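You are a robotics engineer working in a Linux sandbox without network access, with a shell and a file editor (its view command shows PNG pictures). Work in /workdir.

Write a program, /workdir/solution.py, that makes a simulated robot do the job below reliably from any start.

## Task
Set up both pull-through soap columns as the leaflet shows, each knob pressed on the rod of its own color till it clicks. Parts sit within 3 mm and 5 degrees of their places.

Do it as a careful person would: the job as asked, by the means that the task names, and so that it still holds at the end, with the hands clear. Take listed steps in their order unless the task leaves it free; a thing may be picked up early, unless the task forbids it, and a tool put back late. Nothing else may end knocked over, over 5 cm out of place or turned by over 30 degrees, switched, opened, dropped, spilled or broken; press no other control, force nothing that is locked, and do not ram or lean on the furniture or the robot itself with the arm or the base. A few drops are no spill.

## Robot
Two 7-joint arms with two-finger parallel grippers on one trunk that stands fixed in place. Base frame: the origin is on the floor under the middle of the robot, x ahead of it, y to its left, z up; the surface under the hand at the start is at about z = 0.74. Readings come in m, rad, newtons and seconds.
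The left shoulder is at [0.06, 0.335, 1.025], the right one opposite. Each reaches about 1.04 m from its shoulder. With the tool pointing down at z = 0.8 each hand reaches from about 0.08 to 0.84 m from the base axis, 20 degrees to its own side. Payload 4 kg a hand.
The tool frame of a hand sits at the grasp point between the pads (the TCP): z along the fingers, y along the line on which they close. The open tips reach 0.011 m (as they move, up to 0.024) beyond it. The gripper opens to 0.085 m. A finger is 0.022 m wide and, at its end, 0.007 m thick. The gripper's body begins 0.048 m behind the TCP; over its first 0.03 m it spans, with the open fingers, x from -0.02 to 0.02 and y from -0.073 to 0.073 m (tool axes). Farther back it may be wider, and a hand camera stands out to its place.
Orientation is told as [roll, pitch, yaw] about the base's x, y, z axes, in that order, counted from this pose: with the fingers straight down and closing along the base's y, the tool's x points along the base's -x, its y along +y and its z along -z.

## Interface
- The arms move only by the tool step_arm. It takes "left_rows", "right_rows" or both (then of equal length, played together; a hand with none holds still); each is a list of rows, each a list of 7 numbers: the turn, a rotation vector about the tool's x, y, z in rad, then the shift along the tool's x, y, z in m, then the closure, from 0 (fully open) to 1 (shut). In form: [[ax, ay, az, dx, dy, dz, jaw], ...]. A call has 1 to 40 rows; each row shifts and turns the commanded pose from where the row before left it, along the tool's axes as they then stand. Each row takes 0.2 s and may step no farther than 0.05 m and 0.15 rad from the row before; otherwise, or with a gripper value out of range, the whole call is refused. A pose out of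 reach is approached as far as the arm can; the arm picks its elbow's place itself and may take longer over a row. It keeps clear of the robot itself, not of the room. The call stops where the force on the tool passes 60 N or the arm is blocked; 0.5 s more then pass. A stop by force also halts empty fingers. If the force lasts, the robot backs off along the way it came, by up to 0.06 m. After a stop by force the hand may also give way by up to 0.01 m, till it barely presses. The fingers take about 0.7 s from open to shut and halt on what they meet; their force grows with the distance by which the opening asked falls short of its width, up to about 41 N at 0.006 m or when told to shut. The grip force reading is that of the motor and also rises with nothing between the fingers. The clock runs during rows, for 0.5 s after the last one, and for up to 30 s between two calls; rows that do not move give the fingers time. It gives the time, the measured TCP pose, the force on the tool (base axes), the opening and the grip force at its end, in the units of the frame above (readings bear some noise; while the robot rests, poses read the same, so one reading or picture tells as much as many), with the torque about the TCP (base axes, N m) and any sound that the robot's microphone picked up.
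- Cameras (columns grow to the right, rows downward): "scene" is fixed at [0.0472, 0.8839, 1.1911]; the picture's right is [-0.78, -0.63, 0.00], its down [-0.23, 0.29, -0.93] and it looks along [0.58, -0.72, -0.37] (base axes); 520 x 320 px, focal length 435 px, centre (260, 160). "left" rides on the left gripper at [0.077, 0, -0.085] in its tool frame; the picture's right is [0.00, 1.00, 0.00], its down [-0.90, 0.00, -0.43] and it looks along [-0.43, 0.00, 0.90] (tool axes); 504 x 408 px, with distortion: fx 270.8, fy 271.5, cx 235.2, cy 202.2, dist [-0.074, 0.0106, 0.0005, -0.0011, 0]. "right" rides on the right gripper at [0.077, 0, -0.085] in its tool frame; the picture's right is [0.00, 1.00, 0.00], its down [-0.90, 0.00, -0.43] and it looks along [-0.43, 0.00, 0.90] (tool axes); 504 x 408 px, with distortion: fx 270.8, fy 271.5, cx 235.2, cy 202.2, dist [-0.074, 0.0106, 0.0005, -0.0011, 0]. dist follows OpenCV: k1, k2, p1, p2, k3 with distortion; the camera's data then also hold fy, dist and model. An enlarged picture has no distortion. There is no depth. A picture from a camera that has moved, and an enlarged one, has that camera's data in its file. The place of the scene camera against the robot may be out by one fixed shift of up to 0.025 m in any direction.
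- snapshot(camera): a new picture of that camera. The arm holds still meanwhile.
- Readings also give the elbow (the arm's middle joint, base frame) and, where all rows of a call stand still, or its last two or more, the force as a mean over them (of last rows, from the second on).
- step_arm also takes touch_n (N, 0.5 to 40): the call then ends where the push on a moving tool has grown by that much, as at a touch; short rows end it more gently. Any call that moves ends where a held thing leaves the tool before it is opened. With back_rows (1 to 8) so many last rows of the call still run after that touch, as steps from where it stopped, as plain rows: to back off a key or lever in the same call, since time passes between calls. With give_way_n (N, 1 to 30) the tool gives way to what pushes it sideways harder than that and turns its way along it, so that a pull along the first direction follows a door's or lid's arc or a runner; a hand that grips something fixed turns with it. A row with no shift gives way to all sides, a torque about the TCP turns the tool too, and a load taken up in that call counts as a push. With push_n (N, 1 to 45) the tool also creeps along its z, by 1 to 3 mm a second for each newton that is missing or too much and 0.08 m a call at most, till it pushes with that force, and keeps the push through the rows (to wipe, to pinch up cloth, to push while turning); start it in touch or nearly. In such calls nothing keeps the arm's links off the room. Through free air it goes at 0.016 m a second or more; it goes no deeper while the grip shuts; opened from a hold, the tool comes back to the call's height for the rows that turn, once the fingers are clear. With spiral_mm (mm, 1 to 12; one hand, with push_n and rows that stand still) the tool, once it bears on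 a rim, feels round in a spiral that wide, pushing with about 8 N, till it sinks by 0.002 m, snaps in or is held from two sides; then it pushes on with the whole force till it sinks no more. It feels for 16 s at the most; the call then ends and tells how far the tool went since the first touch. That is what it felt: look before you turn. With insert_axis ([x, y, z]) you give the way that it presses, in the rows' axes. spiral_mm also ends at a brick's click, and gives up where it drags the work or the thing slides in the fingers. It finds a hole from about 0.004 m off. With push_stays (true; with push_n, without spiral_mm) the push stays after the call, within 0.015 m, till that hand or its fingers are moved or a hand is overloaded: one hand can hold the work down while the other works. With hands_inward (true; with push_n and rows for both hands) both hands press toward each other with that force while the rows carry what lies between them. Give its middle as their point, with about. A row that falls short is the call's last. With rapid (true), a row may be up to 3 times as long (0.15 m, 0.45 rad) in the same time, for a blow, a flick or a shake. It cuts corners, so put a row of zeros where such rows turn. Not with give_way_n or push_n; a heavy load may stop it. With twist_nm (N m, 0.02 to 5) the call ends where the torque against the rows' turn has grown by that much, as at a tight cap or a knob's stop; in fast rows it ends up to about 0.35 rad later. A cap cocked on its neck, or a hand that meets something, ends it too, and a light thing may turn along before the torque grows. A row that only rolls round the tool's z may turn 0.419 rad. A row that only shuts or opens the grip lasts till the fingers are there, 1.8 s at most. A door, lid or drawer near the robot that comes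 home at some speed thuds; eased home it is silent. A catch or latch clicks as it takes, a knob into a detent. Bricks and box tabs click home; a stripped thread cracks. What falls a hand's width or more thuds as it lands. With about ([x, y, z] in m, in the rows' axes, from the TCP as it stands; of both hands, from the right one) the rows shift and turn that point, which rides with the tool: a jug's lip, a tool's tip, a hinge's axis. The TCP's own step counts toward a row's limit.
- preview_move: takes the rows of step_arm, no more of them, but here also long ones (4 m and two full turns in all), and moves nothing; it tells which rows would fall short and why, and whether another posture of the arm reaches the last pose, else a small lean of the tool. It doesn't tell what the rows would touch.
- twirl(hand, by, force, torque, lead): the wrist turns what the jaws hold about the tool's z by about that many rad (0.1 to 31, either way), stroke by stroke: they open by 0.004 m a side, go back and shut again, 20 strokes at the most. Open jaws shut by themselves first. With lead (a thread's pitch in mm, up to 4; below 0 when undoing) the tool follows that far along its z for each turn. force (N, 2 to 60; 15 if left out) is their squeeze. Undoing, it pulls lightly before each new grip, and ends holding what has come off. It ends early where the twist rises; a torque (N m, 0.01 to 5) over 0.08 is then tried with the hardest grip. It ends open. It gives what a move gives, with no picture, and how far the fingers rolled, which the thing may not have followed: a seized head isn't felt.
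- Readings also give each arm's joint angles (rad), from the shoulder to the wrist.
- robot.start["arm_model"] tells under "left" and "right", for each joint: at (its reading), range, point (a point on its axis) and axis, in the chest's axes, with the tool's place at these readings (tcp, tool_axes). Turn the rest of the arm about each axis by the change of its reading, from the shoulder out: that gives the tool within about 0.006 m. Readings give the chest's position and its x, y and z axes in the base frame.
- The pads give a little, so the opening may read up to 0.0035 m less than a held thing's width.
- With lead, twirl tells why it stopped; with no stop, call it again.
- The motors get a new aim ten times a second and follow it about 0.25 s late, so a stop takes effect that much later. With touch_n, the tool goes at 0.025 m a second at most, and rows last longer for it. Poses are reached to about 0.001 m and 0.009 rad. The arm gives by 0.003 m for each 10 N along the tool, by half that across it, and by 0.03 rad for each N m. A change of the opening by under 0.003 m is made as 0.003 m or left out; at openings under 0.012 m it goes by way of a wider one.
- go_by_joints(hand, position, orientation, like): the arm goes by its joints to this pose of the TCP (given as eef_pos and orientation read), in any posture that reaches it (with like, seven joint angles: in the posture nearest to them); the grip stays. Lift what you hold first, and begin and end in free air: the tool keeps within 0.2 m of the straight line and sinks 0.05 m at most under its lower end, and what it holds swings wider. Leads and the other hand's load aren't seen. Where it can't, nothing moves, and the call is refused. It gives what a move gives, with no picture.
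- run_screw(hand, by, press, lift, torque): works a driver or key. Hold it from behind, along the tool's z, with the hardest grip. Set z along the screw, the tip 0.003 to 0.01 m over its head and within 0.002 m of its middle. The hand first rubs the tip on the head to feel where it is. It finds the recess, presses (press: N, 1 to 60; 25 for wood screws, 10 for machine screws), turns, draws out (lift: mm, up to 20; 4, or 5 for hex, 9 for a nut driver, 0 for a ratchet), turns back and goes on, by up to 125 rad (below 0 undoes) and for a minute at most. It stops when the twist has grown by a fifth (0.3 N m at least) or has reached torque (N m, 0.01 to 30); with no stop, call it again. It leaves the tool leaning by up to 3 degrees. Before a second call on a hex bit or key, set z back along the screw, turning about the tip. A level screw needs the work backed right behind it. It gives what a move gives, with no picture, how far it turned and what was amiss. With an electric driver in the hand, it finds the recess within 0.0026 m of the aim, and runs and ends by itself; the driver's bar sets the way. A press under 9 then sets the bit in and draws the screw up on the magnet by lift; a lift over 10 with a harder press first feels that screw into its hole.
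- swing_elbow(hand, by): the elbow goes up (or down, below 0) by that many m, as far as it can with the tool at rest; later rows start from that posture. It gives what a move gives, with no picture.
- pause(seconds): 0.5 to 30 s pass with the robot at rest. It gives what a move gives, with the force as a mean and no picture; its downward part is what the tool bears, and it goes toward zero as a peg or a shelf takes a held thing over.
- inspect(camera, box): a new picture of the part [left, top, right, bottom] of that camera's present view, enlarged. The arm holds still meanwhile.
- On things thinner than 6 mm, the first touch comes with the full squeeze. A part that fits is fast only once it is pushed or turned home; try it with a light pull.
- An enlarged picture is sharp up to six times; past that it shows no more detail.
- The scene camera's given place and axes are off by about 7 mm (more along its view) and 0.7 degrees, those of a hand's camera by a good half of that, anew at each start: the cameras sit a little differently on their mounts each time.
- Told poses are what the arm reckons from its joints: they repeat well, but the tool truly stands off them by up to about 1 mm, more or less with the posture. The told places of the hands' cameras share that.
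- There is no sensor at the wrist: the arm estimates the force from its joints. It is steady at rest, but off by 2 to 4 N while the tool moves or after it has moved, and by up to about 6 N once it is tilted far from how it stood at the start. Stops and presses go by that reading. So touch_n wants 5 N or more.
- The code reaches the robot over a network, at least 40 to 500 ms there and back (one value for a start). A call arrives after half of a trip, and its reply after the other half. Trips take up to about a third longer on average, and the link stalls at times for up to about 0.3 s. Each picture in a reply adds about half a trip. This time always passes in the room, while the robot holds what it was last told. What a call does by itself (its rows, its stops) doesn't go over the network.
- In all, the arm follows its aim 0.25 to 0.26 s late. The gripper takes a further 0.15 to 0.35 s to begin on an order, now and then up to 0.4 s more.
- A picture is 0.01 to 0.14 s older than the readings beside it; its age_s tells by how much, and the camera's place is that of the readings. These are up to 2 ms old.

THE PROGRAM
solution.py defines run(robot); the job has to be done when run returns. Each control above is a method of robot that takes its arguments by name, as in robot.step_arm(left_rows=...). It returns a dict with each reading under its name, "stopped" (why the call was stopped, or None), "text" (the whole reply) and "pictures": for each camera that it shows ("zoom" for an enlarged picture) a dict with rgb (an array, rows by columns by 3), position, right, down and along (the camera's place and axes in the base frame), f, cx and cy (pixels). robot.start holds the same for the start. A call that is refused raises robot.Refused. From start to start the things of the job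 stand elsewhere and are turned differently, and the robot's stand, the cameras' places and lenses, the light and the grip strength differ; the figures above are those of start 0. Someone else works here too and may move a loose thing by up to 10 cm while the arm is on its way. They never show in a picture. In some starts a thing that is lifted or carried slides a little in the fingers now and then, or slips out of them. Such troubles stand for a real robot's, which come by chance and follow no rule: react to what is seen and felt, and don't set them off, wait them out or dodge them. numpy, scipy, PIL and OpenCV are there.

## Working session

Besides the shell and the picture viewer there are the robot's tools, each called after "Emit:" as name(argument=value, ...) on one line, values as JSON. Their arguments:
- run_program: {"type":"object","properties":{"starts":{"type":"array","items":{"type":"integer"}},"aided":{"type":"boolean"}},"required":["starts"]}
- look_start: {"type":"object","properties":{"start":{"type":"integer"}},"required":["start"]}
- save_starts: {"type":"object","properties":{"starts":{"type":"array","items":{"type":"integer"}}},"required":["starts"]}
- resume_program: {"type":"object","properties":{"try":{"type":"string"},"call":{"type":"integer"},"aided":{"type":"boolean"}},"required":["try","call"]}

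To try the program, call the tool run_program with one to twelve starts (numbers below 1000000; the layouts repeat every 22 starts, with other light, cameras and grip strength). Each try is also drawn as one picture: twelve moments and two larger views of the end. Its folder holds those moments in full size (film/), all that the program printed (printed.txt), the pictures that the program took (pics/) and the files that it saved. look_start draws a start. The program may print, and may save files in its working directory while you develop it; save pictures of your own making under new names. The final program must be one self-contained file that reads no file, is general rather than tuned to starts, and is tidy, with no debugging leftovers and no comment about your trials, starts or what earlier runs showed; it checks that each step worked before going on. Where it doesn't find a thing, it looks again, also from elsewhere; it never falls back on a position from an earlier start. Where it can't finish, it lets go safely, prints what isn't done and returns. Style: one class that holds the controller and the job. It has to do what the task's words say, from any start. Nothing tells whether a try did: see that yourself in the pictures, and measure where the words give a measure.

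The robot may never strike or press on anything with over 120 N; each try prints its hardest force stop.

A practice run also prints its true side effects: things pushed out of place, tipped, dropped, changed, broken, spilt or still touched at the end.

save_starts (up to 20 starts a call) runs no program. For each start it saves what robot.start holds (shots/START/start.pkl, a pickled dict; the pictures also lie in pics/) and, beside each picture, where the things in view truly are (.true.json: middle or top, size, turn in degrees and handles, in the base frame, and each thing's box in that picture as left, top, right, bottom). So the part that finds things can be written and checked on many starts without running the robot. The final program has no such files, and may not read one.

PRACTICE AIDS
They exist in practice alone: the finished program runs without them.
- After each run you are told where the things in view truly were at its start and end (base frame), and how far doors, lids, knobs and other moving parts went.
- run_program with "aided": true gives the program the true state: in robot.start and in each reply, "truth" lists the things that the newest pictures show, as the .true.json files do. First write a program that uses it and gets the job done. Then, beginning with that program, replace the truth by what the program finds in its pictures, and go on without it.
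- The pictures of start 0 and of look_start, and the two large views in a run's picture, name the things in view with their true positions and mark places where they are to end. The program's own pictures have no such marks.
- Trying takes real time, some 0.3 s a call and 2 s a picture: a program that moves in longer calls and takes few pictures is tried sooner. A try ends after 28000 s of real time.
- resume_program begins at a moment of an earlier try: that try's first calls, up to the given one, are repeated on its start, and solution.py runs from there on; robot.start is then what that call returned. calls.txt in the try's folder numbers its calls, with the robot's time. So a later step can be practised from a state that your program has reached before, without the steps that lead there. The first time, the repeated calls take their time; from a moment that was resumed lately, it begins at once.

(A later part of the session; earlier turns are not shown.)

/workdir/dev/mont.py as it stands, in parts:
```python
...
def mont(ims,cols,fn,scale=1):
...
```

View /workdir/dev/m.png

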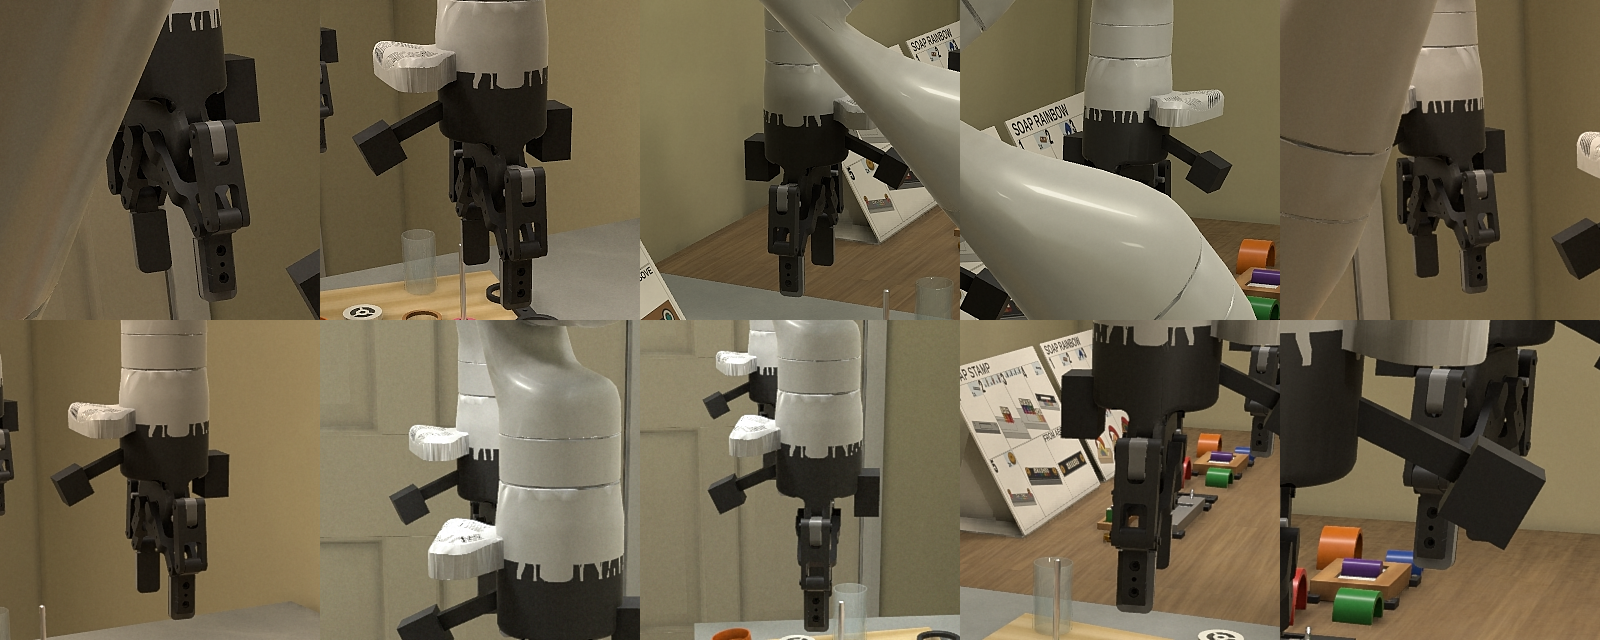

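```bash
cd /workdir && ls && ls dev runs && cat dev/geo.py && cat dev/g1.py
```

```text
dev
pics
runs
shots
solution.py
start0
dev:
base.py
collect.py
g1.py
geo.py
m.png
m1.png
m2.png
mont.py
show.py

runs:
003_start3
004_start3
005_start3
006_start15
007_start3
008_start0
008_start1
008_start10
008_start2
008_start3
008_start4
008_start5
008_start6
008_start7
008_start8
008_start9
009_start11
009_start12
009_start13
009_start14
009_start15
009_start16
009_start17
009_start18
009_start19
009_start20
009_start21
# dev tool: measure dims by bundle adjustment
import numpy as np, cv2, pickle
from scipy.spatial.transform import Rotation as Rot
from scipy.optimize import least_squares
def rv(v): return Rot.from_rotvec(v).as_matrix()
def mkview(p):
    return dict(img=cv2.GaussianBlur(p['rgb'].astype(np.float32),(0,0),0.7),rgb=p['rgb'],pos=np.array(p['position']),A=Rot.from_matrix(np.array([p['right'],p['down'],p['along']]).T).as_matrix(),f=p['f'],fy=p.get('fy',p['f']),cx=p['cx'],cy=p['cy'])
def proj(v,c,A,X):
    x=(X-c)@A
    return np.stack([v['cx']+v['f']*x[:,0]/x[:,2],v['cy']+v['fy']*x[:,1]/x[:,2]],1)
def inside(sh,P,m=0.0002):
    def one(s,m):
        if s[0]=='c': return (np.hypot(P[...,0]-s[1],P[...,1]-s[2])<s[3]-m)&(P[...,2]>s[4]+m)&(P[...,2]<s[5]-m)
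        return (abs(P[...,0])<s[1]-m)&(abs(P[...,1])<s[2]-m)&(P[...,2]>s[3]+m)&(P[...,2]<s[4]-m)
    r=np.zeros(P.shape[:-1],bool)
    for sign,s in sh['solids']:
        r = r|one(s,m) if sign>0 else r&~one(s,-m)
    return r
def pts(sh,eye):
    P=[];T=[];G=[]
    for k,(x,y,r,z,n) in enumerate(sh.get('circles',[])):
        a=np.arange(n)*2*np.pi/n
        P.append(np.stack([x+r*np.cos(a),y+r*np.sin(a),z+0*a],1));T.append(np.stack([-np.sin(a),np.cos(a),0*a],1));G+=[k]*n
    L=list(sh.get('lines',[]))
    for x,y,r,z0,z1,n in sh.get('barrels',[]):
        d=np.hypot(eye[0]-x,eye[1]-y); a0=np.arctan2(eye[1]-y,eye[0]-x); h=np.arccos(min(1,r/d))
        for s in(-1,1):
            q=[x+r*np.cos(a0+s*h),y+r*np.sin(a0+s*h)]; L.append((q+[z0],q+[z1],n))
    for k,(a,b,n) in enumerate(L):
        a=np.array(a);b=np.array(b);s=(np.arange(n)+.5)/n
        P.append(a+s[:,None]*(b-a));T.append(np.tile((b-a)/np.linalg.norm(b-a),(n,1)));G+=[100+k]*n
    return np.vstack(P),np.vstack(T),np.array(G)
def cam(v,m,e):
    A=v['A']@rv(m[3:]); c=v['pos']+v['A']@m[:3]
    return c+e[:3],rv(e[3:])@A
def match(v,c,A,sh,t,R,L):
    eye=R.T@(c-t); P,T,G=pts(sh,eye)
    d=eye-P; d/=np.linalg.norm(d,axis=1)[:,None]
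    s=np.concatenate([np.arange(.0006,.012,.0005),np.arange(.012,.13,.0015)])
    vis=~inside(sh,P[:,None]+d[:,None]*s[None,:,None]).any(1)
    X=P@R.T+t; u=proj(v,c,A,X); tt=proj(v,c,A,X+1e-4*T@R.T)-u; tt/=np.linalg.norm(tt,axis=1)[:,None]+1e-12
    n=np.stack([-tt[:,1],tt[:,0]],1)
    vis&=(u[:,0]>4)&(u[:,0]<500)&(u[:,1]>4)&(u[:,1]<403)
    ss=np.arange(-L-1,L+1.01,.5); prof=0
    for k in(-1.5,0,1.5):
        q=(u[:,None]+n[:,None]*ss[None,:,None]+k*tt[:,None]-0.5*0).astype(np.float32)
        prof=prof+cv2.remap(v['img'],q[...,0]-OFF,q[...,1]-OFF,cv2.INTER_LINEAR,borderMode=cv2.BORDER_REPLICATE)/3
    g=np.linalg.norm(prof[:,2:]-prof[:,:-2],axis=2); ss=ss[1:-1]
    pk=(g[:,1:-1]>g[:,:-2])&(g[:,1:-1]>=g[:,2:])&(g[:,1:-1]>2.5)
    sc=pk*np.sqrt(g[:,1:-1])*np.exp(-.5*(ss[1:-1]/(L*.5))**2)
    j=sc.argmax(1)+1; i=np.arange(len(j)); a,b,cc=g[i,j-1],g[i,j],g[i,j+1]
    off=ss[j]+.25*(a-cc)/(a-2*b+cc-1e-9)
    ok=vis&(sc.max(1)>0)
    return dict(ok=ok,vis=vis,q=u+n*off[:,None],n=n,eye=eye,G=G,u=u)
OFF=0.0
def bundle(views,shape,dims,free,t,r,mount,posesig,fitmount=False,Ls=(20,14,10,6,4,3,2),sv=(.0004,.0015),lock=2,quiet=False):
    nv=len(views); nd=len(free)
    x=np.concatenate([t,r,mount,np.zeros(6*nv),[dims[k] for k in free]]).astype(float); x0=x.copy()
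    sig=np.concatenate([posesig,[.004]*3+[.007]*3 if fitmount else [1e-7]*6,([sv[0]]*3+[sv[1]]*3)*nv,[.003]*nd])
    def un(x): return x[:3],rv([x[3],x[4],0])@rv([0,0,x[5]]),x[6:12],x[12:12+6*nv].reshape(-1,6),shape({**dims,**dict(zip(free,x[12+6*nv:]))})
    for it,L in enumerate(Ls):
      for rep in range(3):
        t,R,m,E,sh=un(x)
        M=[match(v,*cam(v,m,e),sh,t,R,max(2,L*v['f']/1000)) for v,e in zip(views,E)]
        s2=sig.copy()
        if it<lock: s2[12+6*nv:]=1e-7
        for gn in range(3):
            t,R,m,E,sh=un(x); H=np.diag(1/s2**2); b=-(x-x0)/s2**2; rr=[]
            shs=[un(x+1e-5*np.eye(len(x))[12+6*nv+k])[4] for k in range(nd)]
            for i,(v,e,k) in enumerate(zip(views,E,M)):
                o=k['ok']; P=pts(sh,k['eye'])[0][o]; c,A=cam(v,m,e); X=P@R.T+t; n=k['n'][o]
                res=((proj(v,c,A,X)-k['q'][o])*n).sum(1); xc=(X-c)@A; rr.append(res)
                g=np.stack([n[:,0],n[:,1],-(n*xc[:,:2]).sum(1)/xc[:,2]],1)*(v['f']/xc[:,2:])@A.T
                J=np.zeros((len(P),len(x))); J[:,:3]=g; J[:,3:6]=np.cross(X-t,g); J[:,5]=np.cross(X-t,g)@R[:,2]
                J[:,6:9]=-g@A; J[:,9:12]=-np.cross(X-c,g)@A; J[:,12+6*i:15+6*i]=-g; J[:,15+6*i:18+6*i]=-np.cross(X-c,g)
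                for q in range(nd): J[:,12+6*nv+q]=(((pts(shs[q],k['eye'])[0][o]-P)@R.T)*g).sum(1)/1e-5
                cc=max(.4,L/5); w=1/(1+(res/cc)**2)/.25
                H+=J.T@(J*w[:,None]); b-=J.T@(w*res)
            x=x+s2*np.linalg.solve(H*s2*s2[:,None],b*s2)
    sd=np.sqrt(np.diag(np.linalg.inv(H*s2*s2[:,None])))*s2
    t,R,m,E,sh=un(x)
    if not quiet:
      print('t',t.round(4),'r',np.degrees(x[3:6]).round(2),'mount',(m*1000).round(2),'sd',(sd[6:12]*1000).round(2))
      print('view err',(np.abs(E).max(0)*1000).round(2),'med res',[round(float(np.median(abs(r))),2) for r in rr])
      print({k:(round(float(a*1000),2),round(float(b*1000),2)) for k,a,b in zip(free,x[12+6*nv:],sd[12+6*nv:])})
    ims=[]
    for v,e,k in zip(views,E,M):
        im=v['rgb'].copy(); P,_,_=pts(sh,k['eye']); u=proj(v,*cam(v,m,e),P@R.T+t)
        for p,o,w in zip(u,k['ok'],k['vis']):
            if w: cv2.circle(im,(int((p[0]-OFF)*16),int((p[1]-OFF)*16)),14,(0,255,0) if o else (255,0,0),-1,cv2.LINE_AA,4)
        ims.append(im)
    return x,ims
def rect(a,b,z,n,m,e=.9): return [([-a*e,s*b,z],[a*e,s*b,z],n) for s in(-1,1)]+[([s*a,-b*e,z],[s*a,b*e,z],m) for s in(-1,1)]
import sys; sys.path.insert(0,'/workdir/dev')
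from geo import *; import geo; from mont import mont
L=pickle.load(open('runs/005_start3/log.pkl','rb'))
P=[l[3]['zoom'] for l in L if l[0]=='inspect']
V=[mkview(p) for p in P]
def stand(d):
    return dict(solids=[(1,('b',d['a'],d['b'],0,d['h'])),(1,('b',d['ba'],d['bb'],0,d['bh']))]+[(-1,('c',s*d['px'],0,d['pr']+.0003,d['pz'],.05)) for s in(-1,1)],
      circles=[(s*d['px'],0,r,z,n) for s in(-1,1) for r,z,n in[(d['pr'],d['pz'],40),(d['pr2'],d['h'],48)]]+[(s*d['nx'],0,d['nr'],d['nz'],16) for s in(-1,1)],
      lines=rect(d['a'],d['b'],d['h'],30,14)+rect(d['ba'],d['bb'],d['bh'],8,4,.8),barrels=[(s*d['nx'],0,d['nr2'],.067,.071,4) for s in(-1,1)])
d=dict(a=.12,b=.052,h=.024,ba=.024,bb=.0105,bh=.065,px=.064,pr=.030,pr2=.0317,pz=.0175,nx=.014,nr=.0018,nr2=.003,nz=.075)
for geo.OFF in(0,.5):
  x,ims=bundle(V[:16],stand,d,['h','a','b','pr','pr2','pz','bh','ba','bb','nx','nr','nr2'],[.5928,-.0389,.74],[0,0,np.radians(-2.37)],np.array([-2.2,3.1,5.,6,1.,-4])/1000,[.001,.001,1e-3,1e-5,1e-5,.01],True,Ls=(5,4,3,2))
  print((x[12:12+96].reshape(-1,6)*1000).round(1)[:6])
m=x[6:12]; out=[]
def yoke(d):
    return dict(solids=[(1,('b',.04,d['b'],0,d['h']))]+[(1,('c',s*.064,0,d['ro'],0,d['h'])) for s in(-1,1)]+[(-1,('c',s*.064,0,d['ri'],-1,1)) for s in(-1,1)]+[(-1,('c',s*d['hx'],0,d['hr'],-1,1)) for s in(-1,1)],
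      circles=[(s*.064,0,r,z,n) for s in(-1,1) for r,z,n in[(d['ro'],d['h'],48),(d['ro'],0,48),(d['ri2'],d['h'],48),(d['ri'],0,48)]]+[(s*d['hx'],0,d['hr2'],d['h'],16) for s in(-1,1)]+[(s*d['hx'],0,d['hr'],0,16) for s in(-1,1)],
      lines=[([-.03,s*d['b'],z],[.03,s*d['b'],z],16) for s in(-1,1) for z in(0,d['h'])])
d=dict(b=.011,h=.009,ro=.034,ri=.027,ri2=.0275,hx=.014,hr=.004,hr2=.0045)
x,ims=bundle(V[16:20],yoke,d,list(d),[.688,.313,.746],[0,0,np.radians(96)],m,[.002,.002,1e-3,1e-2,1e-2,.02],Ls=(14,10,6,4,3,2)); out+=ims[:3]
def tube(d):
    return dict(solids=[],circles=[(0,0,d['ro'],d['h'],64),(0,0,d['ri'],d['h'],64),(0,0,d['ri'],0,64)],barrels=[(0,0,d['ro'],.005,.085,30)])
d=dict(ro=.026,ri=.0235,h=.09)
x,ims=bundle(V[20:24],tube,d,list(d),[.482,.371,.746],[0,0,0],m,[.002,.002,1e-3,1e-2,1e-2,1e-5],Ls=(10,6,4,3,2)); out+=ims[:3]
def rod(d):
    return dict(solids=[(1,('c',0,0,d['r'],0,d['t'])),(1,('c',0,0,d['rr'],0,.124))],circles=[(0,0,d['r'],d['t'],64),(0,0,d['r'],0,64),(0,0,d['rt'],d['h'],24)],barrels=[(0,0,d['rr'],.015,.12,30)])
d=dict(r=.022,t=.003,rr=.0035,rt=.0025,h=.126)
x,ims=bundle(V[24:36],rod,d,list(d),[.515,.18,.746],[0,0,0],m,[.002,.002,1e-3,1e-2,1e-2,1e-5],Ls=(10,6,4,3,2)); out+=[ims[1],ims[3]]
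def guide(d):
    return dict(solids=[(1,('c',0,0,d['r'],d['f'],.015))],circles=[(0,0,d['r'],.015,64),(0,0,d['r'],d['f'],64),(0,0,d['ri'],.015,48),(0,0,d['rh'],.015,32),(0,0,d['rb'],.015,24)])
d=dict(r=.028,f=.007,ri=.018,rh=.0095,rb=.0046)
x,ims=bundle(V[36:40],guide,d,list(d),[.394,.355,.746],[0,0,0],m,[.002,.002,1e-3,1e-2,1e-2,1e-5],Ls=(10,6,4,3,2)); out+=[ims[3]]
mont(out,3,'dev/m.png')
def cup(d):
    return dict(solids=[(1,('c',0,0,d['r'],0,.02)),(-1,('c',0,0,d['rf'],d['f'],.03))],circles=[(0,0,d['r'],.02,64),(0,0,d['r'],d['b'],64),(0,0,d['ri'],.02,64),(0,0,d['rf'],d['f'],64)])
d=dict(r=.0295,f=.003,ri=.0272,rf=.0265,b=0)
best=None
for a in range(0,360,45):
    a=np.radians(a); r=np.radians(11)*np.array([np.cos(a),np.sin(a),0]); t=np.array([.418,.141,.755])-rv(r)[:,2]*.01
    x,ims=bundle(V[40:44],cup,d,list(d),t,r,m,[.002,.002,1e-3,.1,.1,1e-5],Ls=(20,14,10,6,4,3,2),lock=4)
```

```bash
cd /workdir && cat dev/base.py dev/collect.py dev/mont.py; cat shots/0/pics/000_scene.true.json | head -c 2500
```

```text
import numpy as np, pickle, time
from scipy.spatial.transform import Rotation as Rot
R0=np.diag([-1.,1,-1])
def Rof(o): return Rot.from_euler('xyz',o).as_matrix()@R0
def oof(R): return Rot.from_matrix(R@R0).as_euler('xyz')
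def down(yaw,pitch=0): return Rot.from_euler('z',yaw).as_matrix()@Rot.from_euler('y',pitch).as_matrix()@R0
class B:
    def __init__(s,robot):
        s.r=robot; s.last=dict(robot.start); s.log=[]; s.jaw={'left':0,'right':0}
    def call(s,name,**k):
        t=time.time()
        r=getattr(s.r,name)(**k)
        s.last.update({a:b for a,b in r.items() if a!='pictures'})
        s.log.append((name,k,dict(s.last),r.get('pictures')))
        s.dt=time.time()-t
        return r
    def pose(s,h): return np.array(s.last[h+'_eef_pos']),Rof(s.last[h+'_orientation'])
    def move(s,h,p,R,step=0.03,**k):
        p0,Rc=s.pose(h); p=np.array(p,float)
        rv=Rot.from_matrix(Rc.T@R).as_rotvec()
        n=int(max(1,np.ceil(np.linalg.norm(p-p0)/step),np.ceil(np.linalg.norm(rv)/0.14)))
        rows=[]; dR=Rot.from_rotvec(rv/n).as_matrix()
        for i in range(n):
            rows.append([*(rv/n),*(Rc.T@(p-p0)/n),s.jaw[h]]); Rc=Rc@dR
        rows=[[float(x) for x in r] for r in rows]
        r=s.call('step_arm',**{h+'_rows':rows},**k)
        p1,R1=s.pose(h)
        print('move',h,n,'err',np.round((p1-p)*1000,1),np.round(Rot.from_matrix(R1@R.T).as_rotvec()*1000,1),r['stopped'],list(r['pictures']),round(s.dt,2),s.last['clock'],s.last[h+'_joint angles'],s.last[h+'_wrist_force'])
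        return r
    def save(s): pickle.dump(s.log,open('log.pkl','wb'))
def aim(b,h,T,yaw,dist,pitch=0):
    R=down(yaw,pitch); al=R@np.array([-0.43,0,0.903]); c=np.array(T)-al*dist
    p=c-R@np.array([0.077,0,-0.085])
    p0,Rc=b.pose(h)
    return b.move(h,p,R)
def zoom(b,h,T,rad):
    p,R=b.pose(h); c=p+R@np.array([0.077,0,-0.085])
    d=R.T@(np.array(T)-c); x=d[1]; y=d@[-0.903,0,-0.43]; z=d@[-0.43,0,0.903]
    u=235+271*x/z; v=202+271*y/z; r=max(271*rad/z,34)
    return b.call('inspect',camera=h,box=[int(max(0,u-r*1.23)),int(max(0,v-r)),int(min(504,u+r*1.23)),int(min(408,v+r))])
import numpy as np, pickle, time
from scipy.spatial.transform import Rotation as Rot
R0=np.diag([-1.,1,-1])
def tool(p,yaw,tilt=(0,0)):
    T=np.eye(4); T[:3,3]=p; T[:3,:3]=Rot.from_rotvec([*tilt,0]).as_matrix()@Rot.from_euler('z',yaw).as_matrix()@R0; return T
def run(robot):
    t0=time.time(); log=[]; out=[]; last=dict(robot.start)
    S={'left':1,'right':-1}; cur={h:np.array([*last[h+'_eef_pos'],0,0,0.]) for h in S}
    def call(name,tag=None,**k):
        r=getattr(robot,name)(**k); last.update({a:b for a,b in r.items() if a!='pictures'}); log.append((name,k,dict(last),r.get('pictures'),tag)); return r
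    def mv(**goal):
        n=max(int(max(np.linalg.norm((np.array(g)-cur[h])[:3])/0.045,np.linalg.norm((np.array(g)-cur[h])[3:])/0.14))+1 for h,g in goal.items())
        rows={}
        for h,g in goal.items():
            Q=[cur[h]+(np.array(g)-cur[h])*i/n for i in range(n+1)]; T=[tool(q[:3],q[3],q[4:]) for q in Q]
            D=[np.linalg.inv(a)@b for a,b in zip(T,T[1:])]
            rows[h+'_rows']=[[*map(float,Rot.from_matrix(d[:3,:3]).as_rotvec()),*map(float,d[:3,3]),0.] for d in D]; cur[h]=np.array(g,float)
        r=call('step_arm',**rows)
        for h in goal: out.append((h,np.round((last[h+'_eef_pos']-cur[h][:3])*1000,1),last[h+'_joint angles'],r['stopped'],last['clock']))
    def shots(h):
        for b in ([0,0,504,408],[0,20,290,255],[190,20,480,255]): call('inspect','survey',camera=h,box=b)
    mv(left=[0.40,0.25,1.03,0.15,0,0],right=[0.40,-0.25,1.03,-0.15,0,0])
    for h in S:
        if last[h+'_joint angles'][6]<0:
            r=call('go_by_joints',hand=h,position=list(cur[h][:3]),orientation=[0,0,cur[h][3]],like=[-0.03,0.14,-0.29,1.77,0.04,1.24,2.72]); out.append(('joints',r['stopped'],last['clock'],last[h+'_joint angles'],last[h+'_eef_pos']))
    shots('left'); shots('right')
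    p=robot.start['pictures']['scene']
    for h in S:
        d=np.array(last[h+'_eef_pos'])+[0,0,0.09]-p['position']; z=d@p['along']; u=260+p['f']*(d@p['right'])/z; v=160+p['f']*(d@p['down'])/z; q=p['f']*0.14/z
        if 0<u<520 and 0<v<320: call('inspect','scene',camera='scene',box=[int(max(0,u-q)),int(max(0,v-q)),int(min(520,u+q)),int(min(320,v+q))])
    mv(left=[0.60,0.25,1.03,0.15,0,0],right=[0.60,-0.25,1.03,-0.15,0,0]); shots('left'); shots('right')
    C=np.array([t['centre'] for t in robot.start['truth'] if 'stand' in t['name']][0]); C[2]=0.77
    for h,s in S.items():
        o='right' if h=='left' else 'left'
        mv(**{o:[0.35,-0.45*s,1.05,-s*0.8,0,0]})
        az=np.arctan2(C[1]-0.335*s,C[0]-0.06)
        for rel,out,side in [(0.4,0.0,0),(1.8,0.3,0.0),(3.3,0.45,0),(4.7,0.15,0.25)]:
            yaw=az+s*rel; tilt=out*np.array([np.sin(az),-np.cos(az)])+s*side*np.array([np.cos(az),np.sin(az)])
            R=tool([0,0,0],yaw,tilt)[:3,:3]; p=C-R@(np.array([-0.43,0,0.903])*0.29+[0.077,0,-0.085])
            mv(**{h:[*p,yaw,*tilt]}); call('inspect','calib',camera=h,box=[85,80,385,323])
    pickle.dump(log,open('log.pkl','wb')); open('out.txt','w').write('\n'.join(map(str,out)))
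import sys,pickle,numpy as np
from PIL import Image
def mont(ims,cols,fn,scale=1):
    h=max(i.shape[0] for i in ims); w=max(i.shape[1] for i in ims)
    rows=(len(ims)+cols-1)//cols
    M=np.zeros((rows*h,cols*w,3),np.uint8)
    for k,i in enumerate(ims):
        M[(k//cols)*h:(k//cols)*h+i.shape[0],(k%cols)*w:(k%cols)*w+i.shape[1]]=i
    im=Image.fromarray(M)
    if scale!=1: im=im.resize((int(im.width*scale),int(im.height*scale)),Image.LANCZOS)
    im.save(fn)
if __name__=='__main__':
    S=[pickle.load(open(f'shots/{s}/start.pkl','rb')) for s in range(26)]
    mont([s['pictures']['scene']['rgb'] for s in S[:12]],3,'dev/m1.png')
    mont([s['pictures']['scene']['rgb'] for s in S[12:24]],3,'dev/m2.png')
{"time_s": 0.0, "things": [{"name": "column stand", "centre": [0.602, 0.073, 0.777], "size": [0.24, 0.104, 0.075], "yaw": -87.0, "tilt": 0, "foot_top_z": [0.74, 0.815], "box": [254, 156, 338, 209]}, {"name": "double ring yoke", "centre": [0.665, 0.438, 0.75], "size": [0.196, 0.068, 0.009], "yaw": -120.0, "tilt": 0, "foot_top_z": [0.746, 0.755], "box": [112, 217, 214, 252]}, {"name": "end cup", "centre": [0.518, 0.394, 0.756], "size": [0.059, 0.059, 0.02], "yaw": 133.0, "tilt": 0, "foot_top_z": [0.746, 0.766], "box": [219, 235, 251, 262]}, {"name": "column tube", "centre": [0.627, 0.265, 0.791], "size": [0.052, 0.052, 0.09], "yaw": -70.0, "tilt": 0, "foot_top_z": [0.746, 0.836], "box": [225, 167, 250, 214]}, {"name": "pink disc rod", "centre": [0.545, 0.316, 0.809], "size": [0.044, 0.044, 0.126], "yaw": -87.0, "tilt": 0, "foot_top_z": [0.746, 0.872], "box": [241, 172, 263, 234]}, {"name": "spoked rod guide", "centre": [0.404, 0.427, 0.753], "size": [0.056, 0.056, 0.015], "yaw": -21.0, "tilt": 0, "foot_top_z": [0.746, 0.761], "box": [257, 269, 292, 296]}, {"name": "end cup",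 "centre": [0.389, -0.132, 0.755], "size": [0.059, 0.059, 0.02], "yaw": -19.0, "tilt": 10, "foot_top_z": [0.738, 0.772], "box": [400, 168, 426, 186]}, {"name": "column tube", "centre": [0.662, -0.129, 0.791], "size": [0.052, 0.052, 0.09], "yaw": -130.0, "tilt": 0, "foot_top_z": [0.746, 0.836], "box": [310, 123, 330, 159]}, {"name": "teal disc rod", "centre": [0.589, -0.339, 0.809], "size": [0.044, 0.044, 0.126], "yaw": -19.0, "tilt": 0, "foot_top_z": [0.746, 0.872], "box": [367, 103, 382, 145]}, {"name": "spoked rod guide", "centre": [0.697, -0.324, 0.753], "size": [0.056, 0.056, 0.015], "yaw": 127.0, "tilt": 0, "foot_top_z": [0.746, 0.761], "box": [333, 129, 351, 138]}, {"name": "pink knob", "centre": [0.572, -0.118, 0.755], "size": [0.025, 0.025, 0.022], "yaw": 159.0, "tilt": 24, "foot_top_z": [0.738, 0.772], "box": [341, 156, 350, 167]}, {"name": "teal knob", "centre": [0.478, -0.171, 0.757], "size": [0.025, 0.025, 0.022], "yaw": -129.0, "tilt": 0, "foot_top_z": [0.746, 0.768], "box": [381, 159, 391, 169]}, {"name": "right column parts board", "centre": [0.552, -0.236, 0.746], "size": [0.22, 0.31, 0.012], "yaw": -89.0, "tilt": 0, "foot_top_z": [0.74, 0.752], "box": [306, 136, 436, 180]}, {"name": "left column parts board", "centre": [0.543, 0.366, 0.746], "size": [0.22, 0.31, 0.012], "yaw": -87.0, "tilt": 0, "foot_top_z": [0.74, 0.752], "box": [137, 199, 335, 308]}]}
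```

View /workdir/start0/pics/000_scene.png

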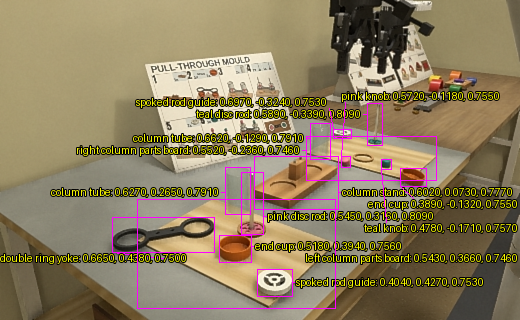

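```bash
cd /workdir && cat > dev/data.py <<'E'
import pickle,json,glob,numpy as np,cv2
def truth(n):
    T={}
    for c in ('scene','left','right'):
        for t in json.load(open(f'/workdir/shots/{n}/pics/000_{c}.true.json'))['things']:
            T[(t['name'],tuple(t['centre']))]=t
    return list(T.values())
def survey(n):
    "12 pictures: left x3, right x3, left x3, right x3"
    if n<=10:
        L=pickle.load(open(f'/workdir/runs/008_start{n}/log.pkl','rb'))
        return [l[3]['zoom'] for l in L if l[4]=='survey']
    out=[]
    for f in sorted(glob.glob(f'/workdir/runs/009_start{n}/pics/*_zoom.png')):
        im=cv2.imread(f)[...,::-1].copy()
        if im.shape[0]<330: continue
        j=json.load(open(f[:-4]+'.json')); j['rgb']=im; out.append(j)
    return out
def calib(n):
    L=pickle.load(open(f'/workdir/runs/008_start{n}/log.pkl','rb'))
    return [l[3]['zoom'] for l in L if l[4]=='calib']
E
python -c "
import sys; sys.path.insert(0,'dev')
from data import *; from mont import mont
for n in range(22): print(n,len(survey(n)),len(truth(n)),end=' | ')
P=survey(16); print({k:v for k,v in P[1].items() if k!='rgb'})
mont([p['rgb'] for p in P],3,'dev/m.png')
"
```

```text
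0 12 14 | 1 12 14 | 2 12 15 | 3 12 14 | 4 12 14 | 5 12 14 | 6 12 14 | 7 12 15 | 8 12 15 | 9 12 14 | 10 12 14 | 11 12 14 | 12 12 15 | 13 12 14 | 14 12 14 | 15 12 14 | 16 12 14 | 17 12 15 | 18 12 14 | 19 12 15 | 20 12 14 | 21 12 14 | {'position': [0.3244, 0.2392, 1.1152], 'right': [-0.1482, 0.989, -0.0002], 'down': [0.894, 0.134, 0.4275], 'along': [0.4228, 0.0632, -0.9041], 'f': 435.5, 'cx': 411.7, 'cy': 318.8, 'age_s': 0.034}
```

View /workdir/dev/m.png

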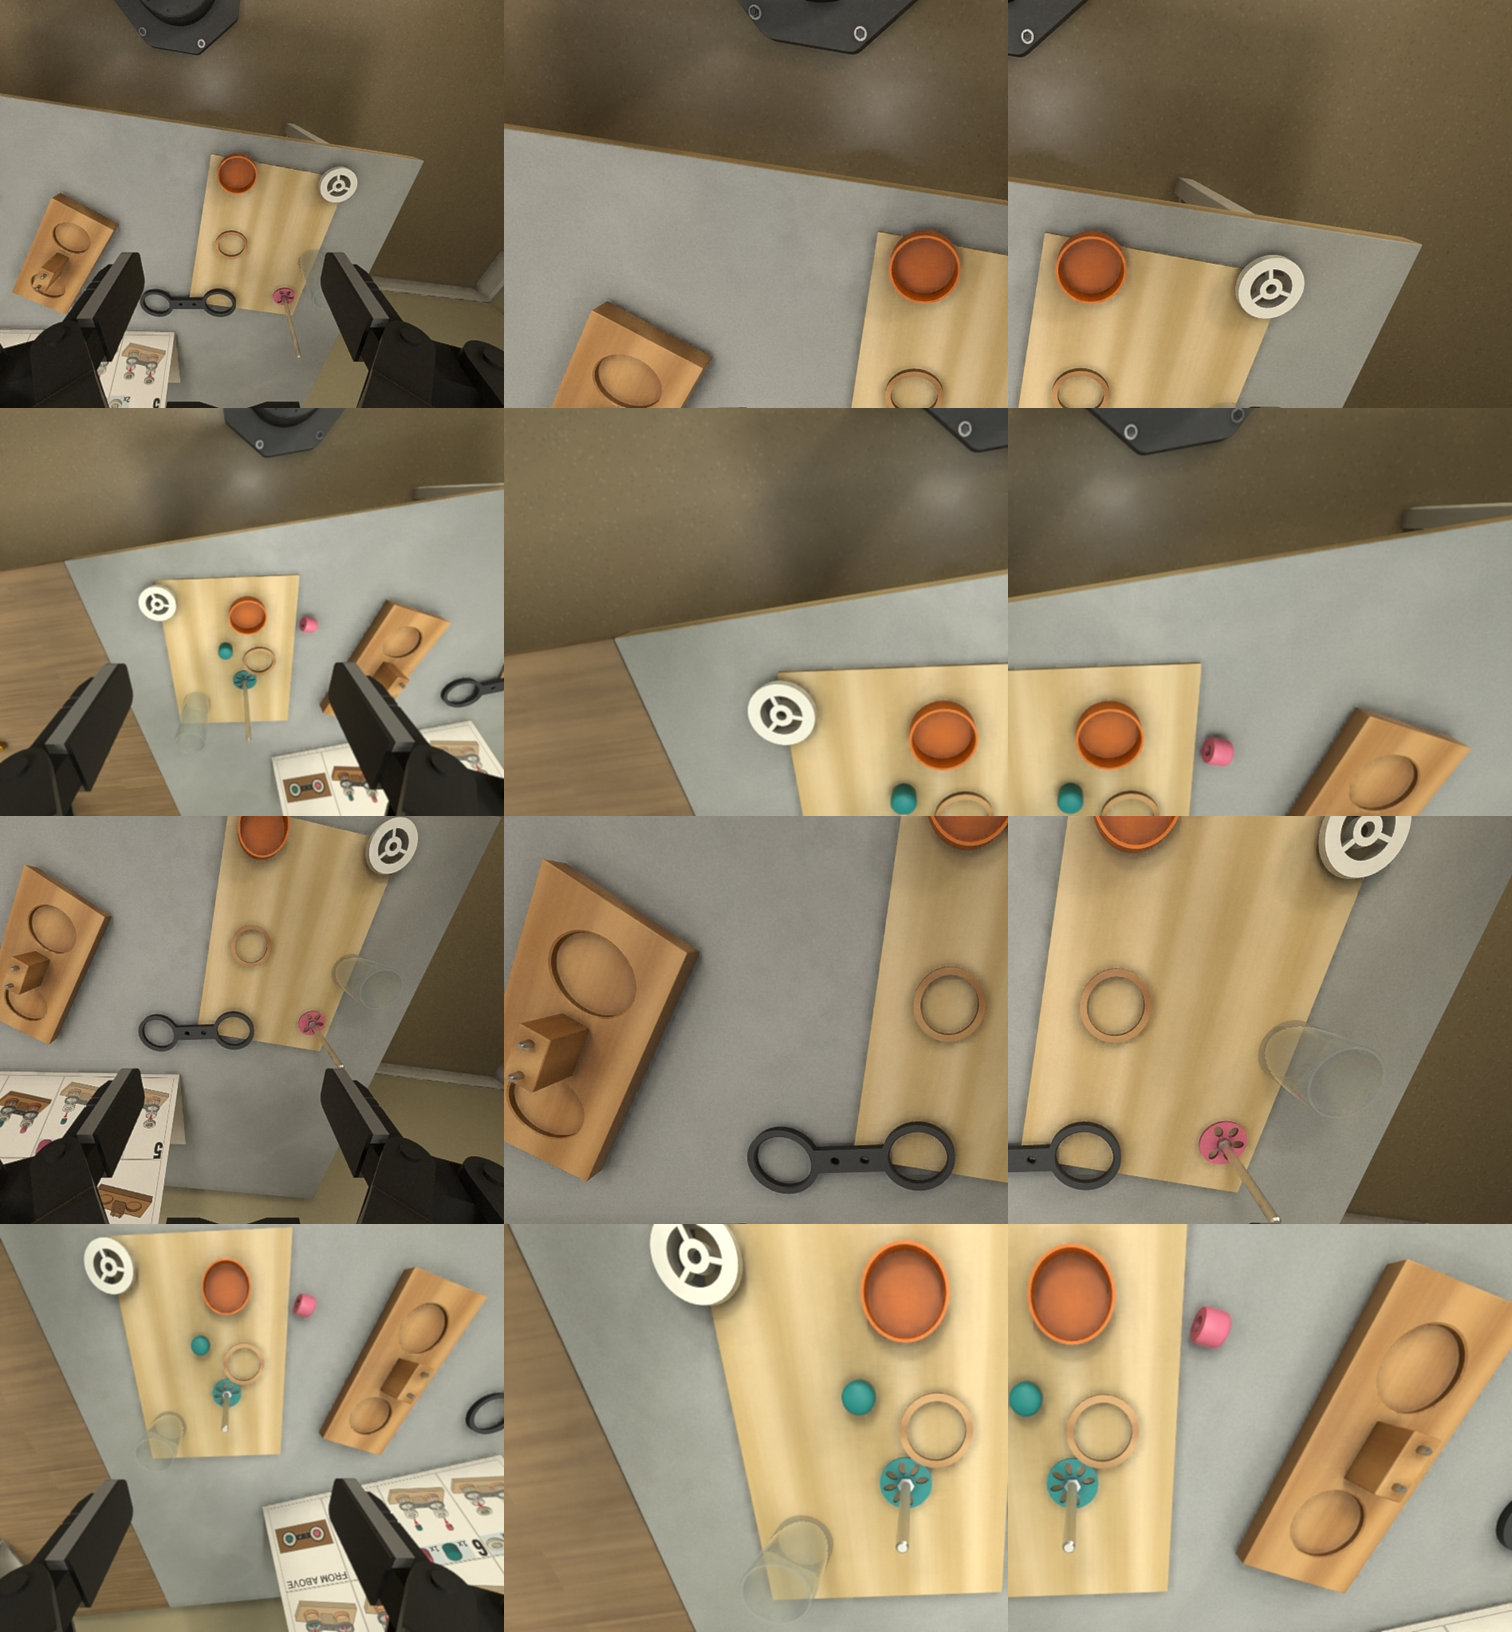

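```bash
cd /workdir && cat > dev/t1.py <<'E'
import sys; sys.path.insert(0,'dev')
from data import *; from mont import mont
ims=[];gs=[]
for n in range(22):
    P=survey(n)
    for t in truth(n):
        if t['name']=='column mould leaflet': print(n,t['centre'],t['size'],t['yaw'],end=' ; ')
        if 'tube' in t['name'] and (t['tilt']>2 or t['foot_top_z'][0]<0.744):
            best=None
            for p in P:
                d=np.array(t['centre'])-p['position']; z=d@p['along']; u=p['cx']+p['f']*(d@p['right'])/z; v=p['cy']+p['f']*(d@p['down'])/z
                if 70<u<434 and 70<v<338 and (p['f']>300 or v<200) and (best is None or p['f']/z>best[0]): best=(p['f']/z,p,u,v)
            if best:
                s,p,u,v=best; c=cv2.getRectSubPix(p['rgb'],(180,180),(u,v)); f=cv2.GaussianBlur(c.astype(np.float32),(0,0),1)
                g=np.sqrt((cv2.Sobel(f,-1,1,0)**2+cv2.Sobel(f,-1,0,1)**2).sum(2))/8
                ims+=[c,np.repeat(np.clip(g*50,0,255).astype(np.uint8)[...,None],3,2)]; print('\n',n,t['tilt'],t['foot_top_z'],end='')
mont(ims[:32],8,'dev/m.png')
E
python dev/t1.py
```

```text
 1 14 [0.739, 0.84]
 2 9 [0.74, 0.837]2 [0.727, -0.063, 0.873] [0.42, 0.193, 0.265] -93.0 ; 
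 4 11 [0.739, 0.839]
 5 10 [0.739, 0.838]7 [0.912, -0.019, 0.873] [0.42, 0.193, 0.265] -82.0 ; 8 [0.807, -0.037, 0.873] [0.42, 0.193, 0.265] -92.0 ; 
 11 11 [0.738, 0.84]
 12 14 [0.737, 0.842]12 [0.83, 0.085, 0.873] [0.42, 0.193, 0.265] -84.0 ; 
 15 13 [0.739, 0.84]17 [0.81, -0.186, 0.873] [0.42, 0.193, 0.265] -99.0 ; 
 18 13 [0.738, 0.841]19 [0.75, -0.128, 0.873] [0.42, 0.193, 0.265] -85.0 ; 
```

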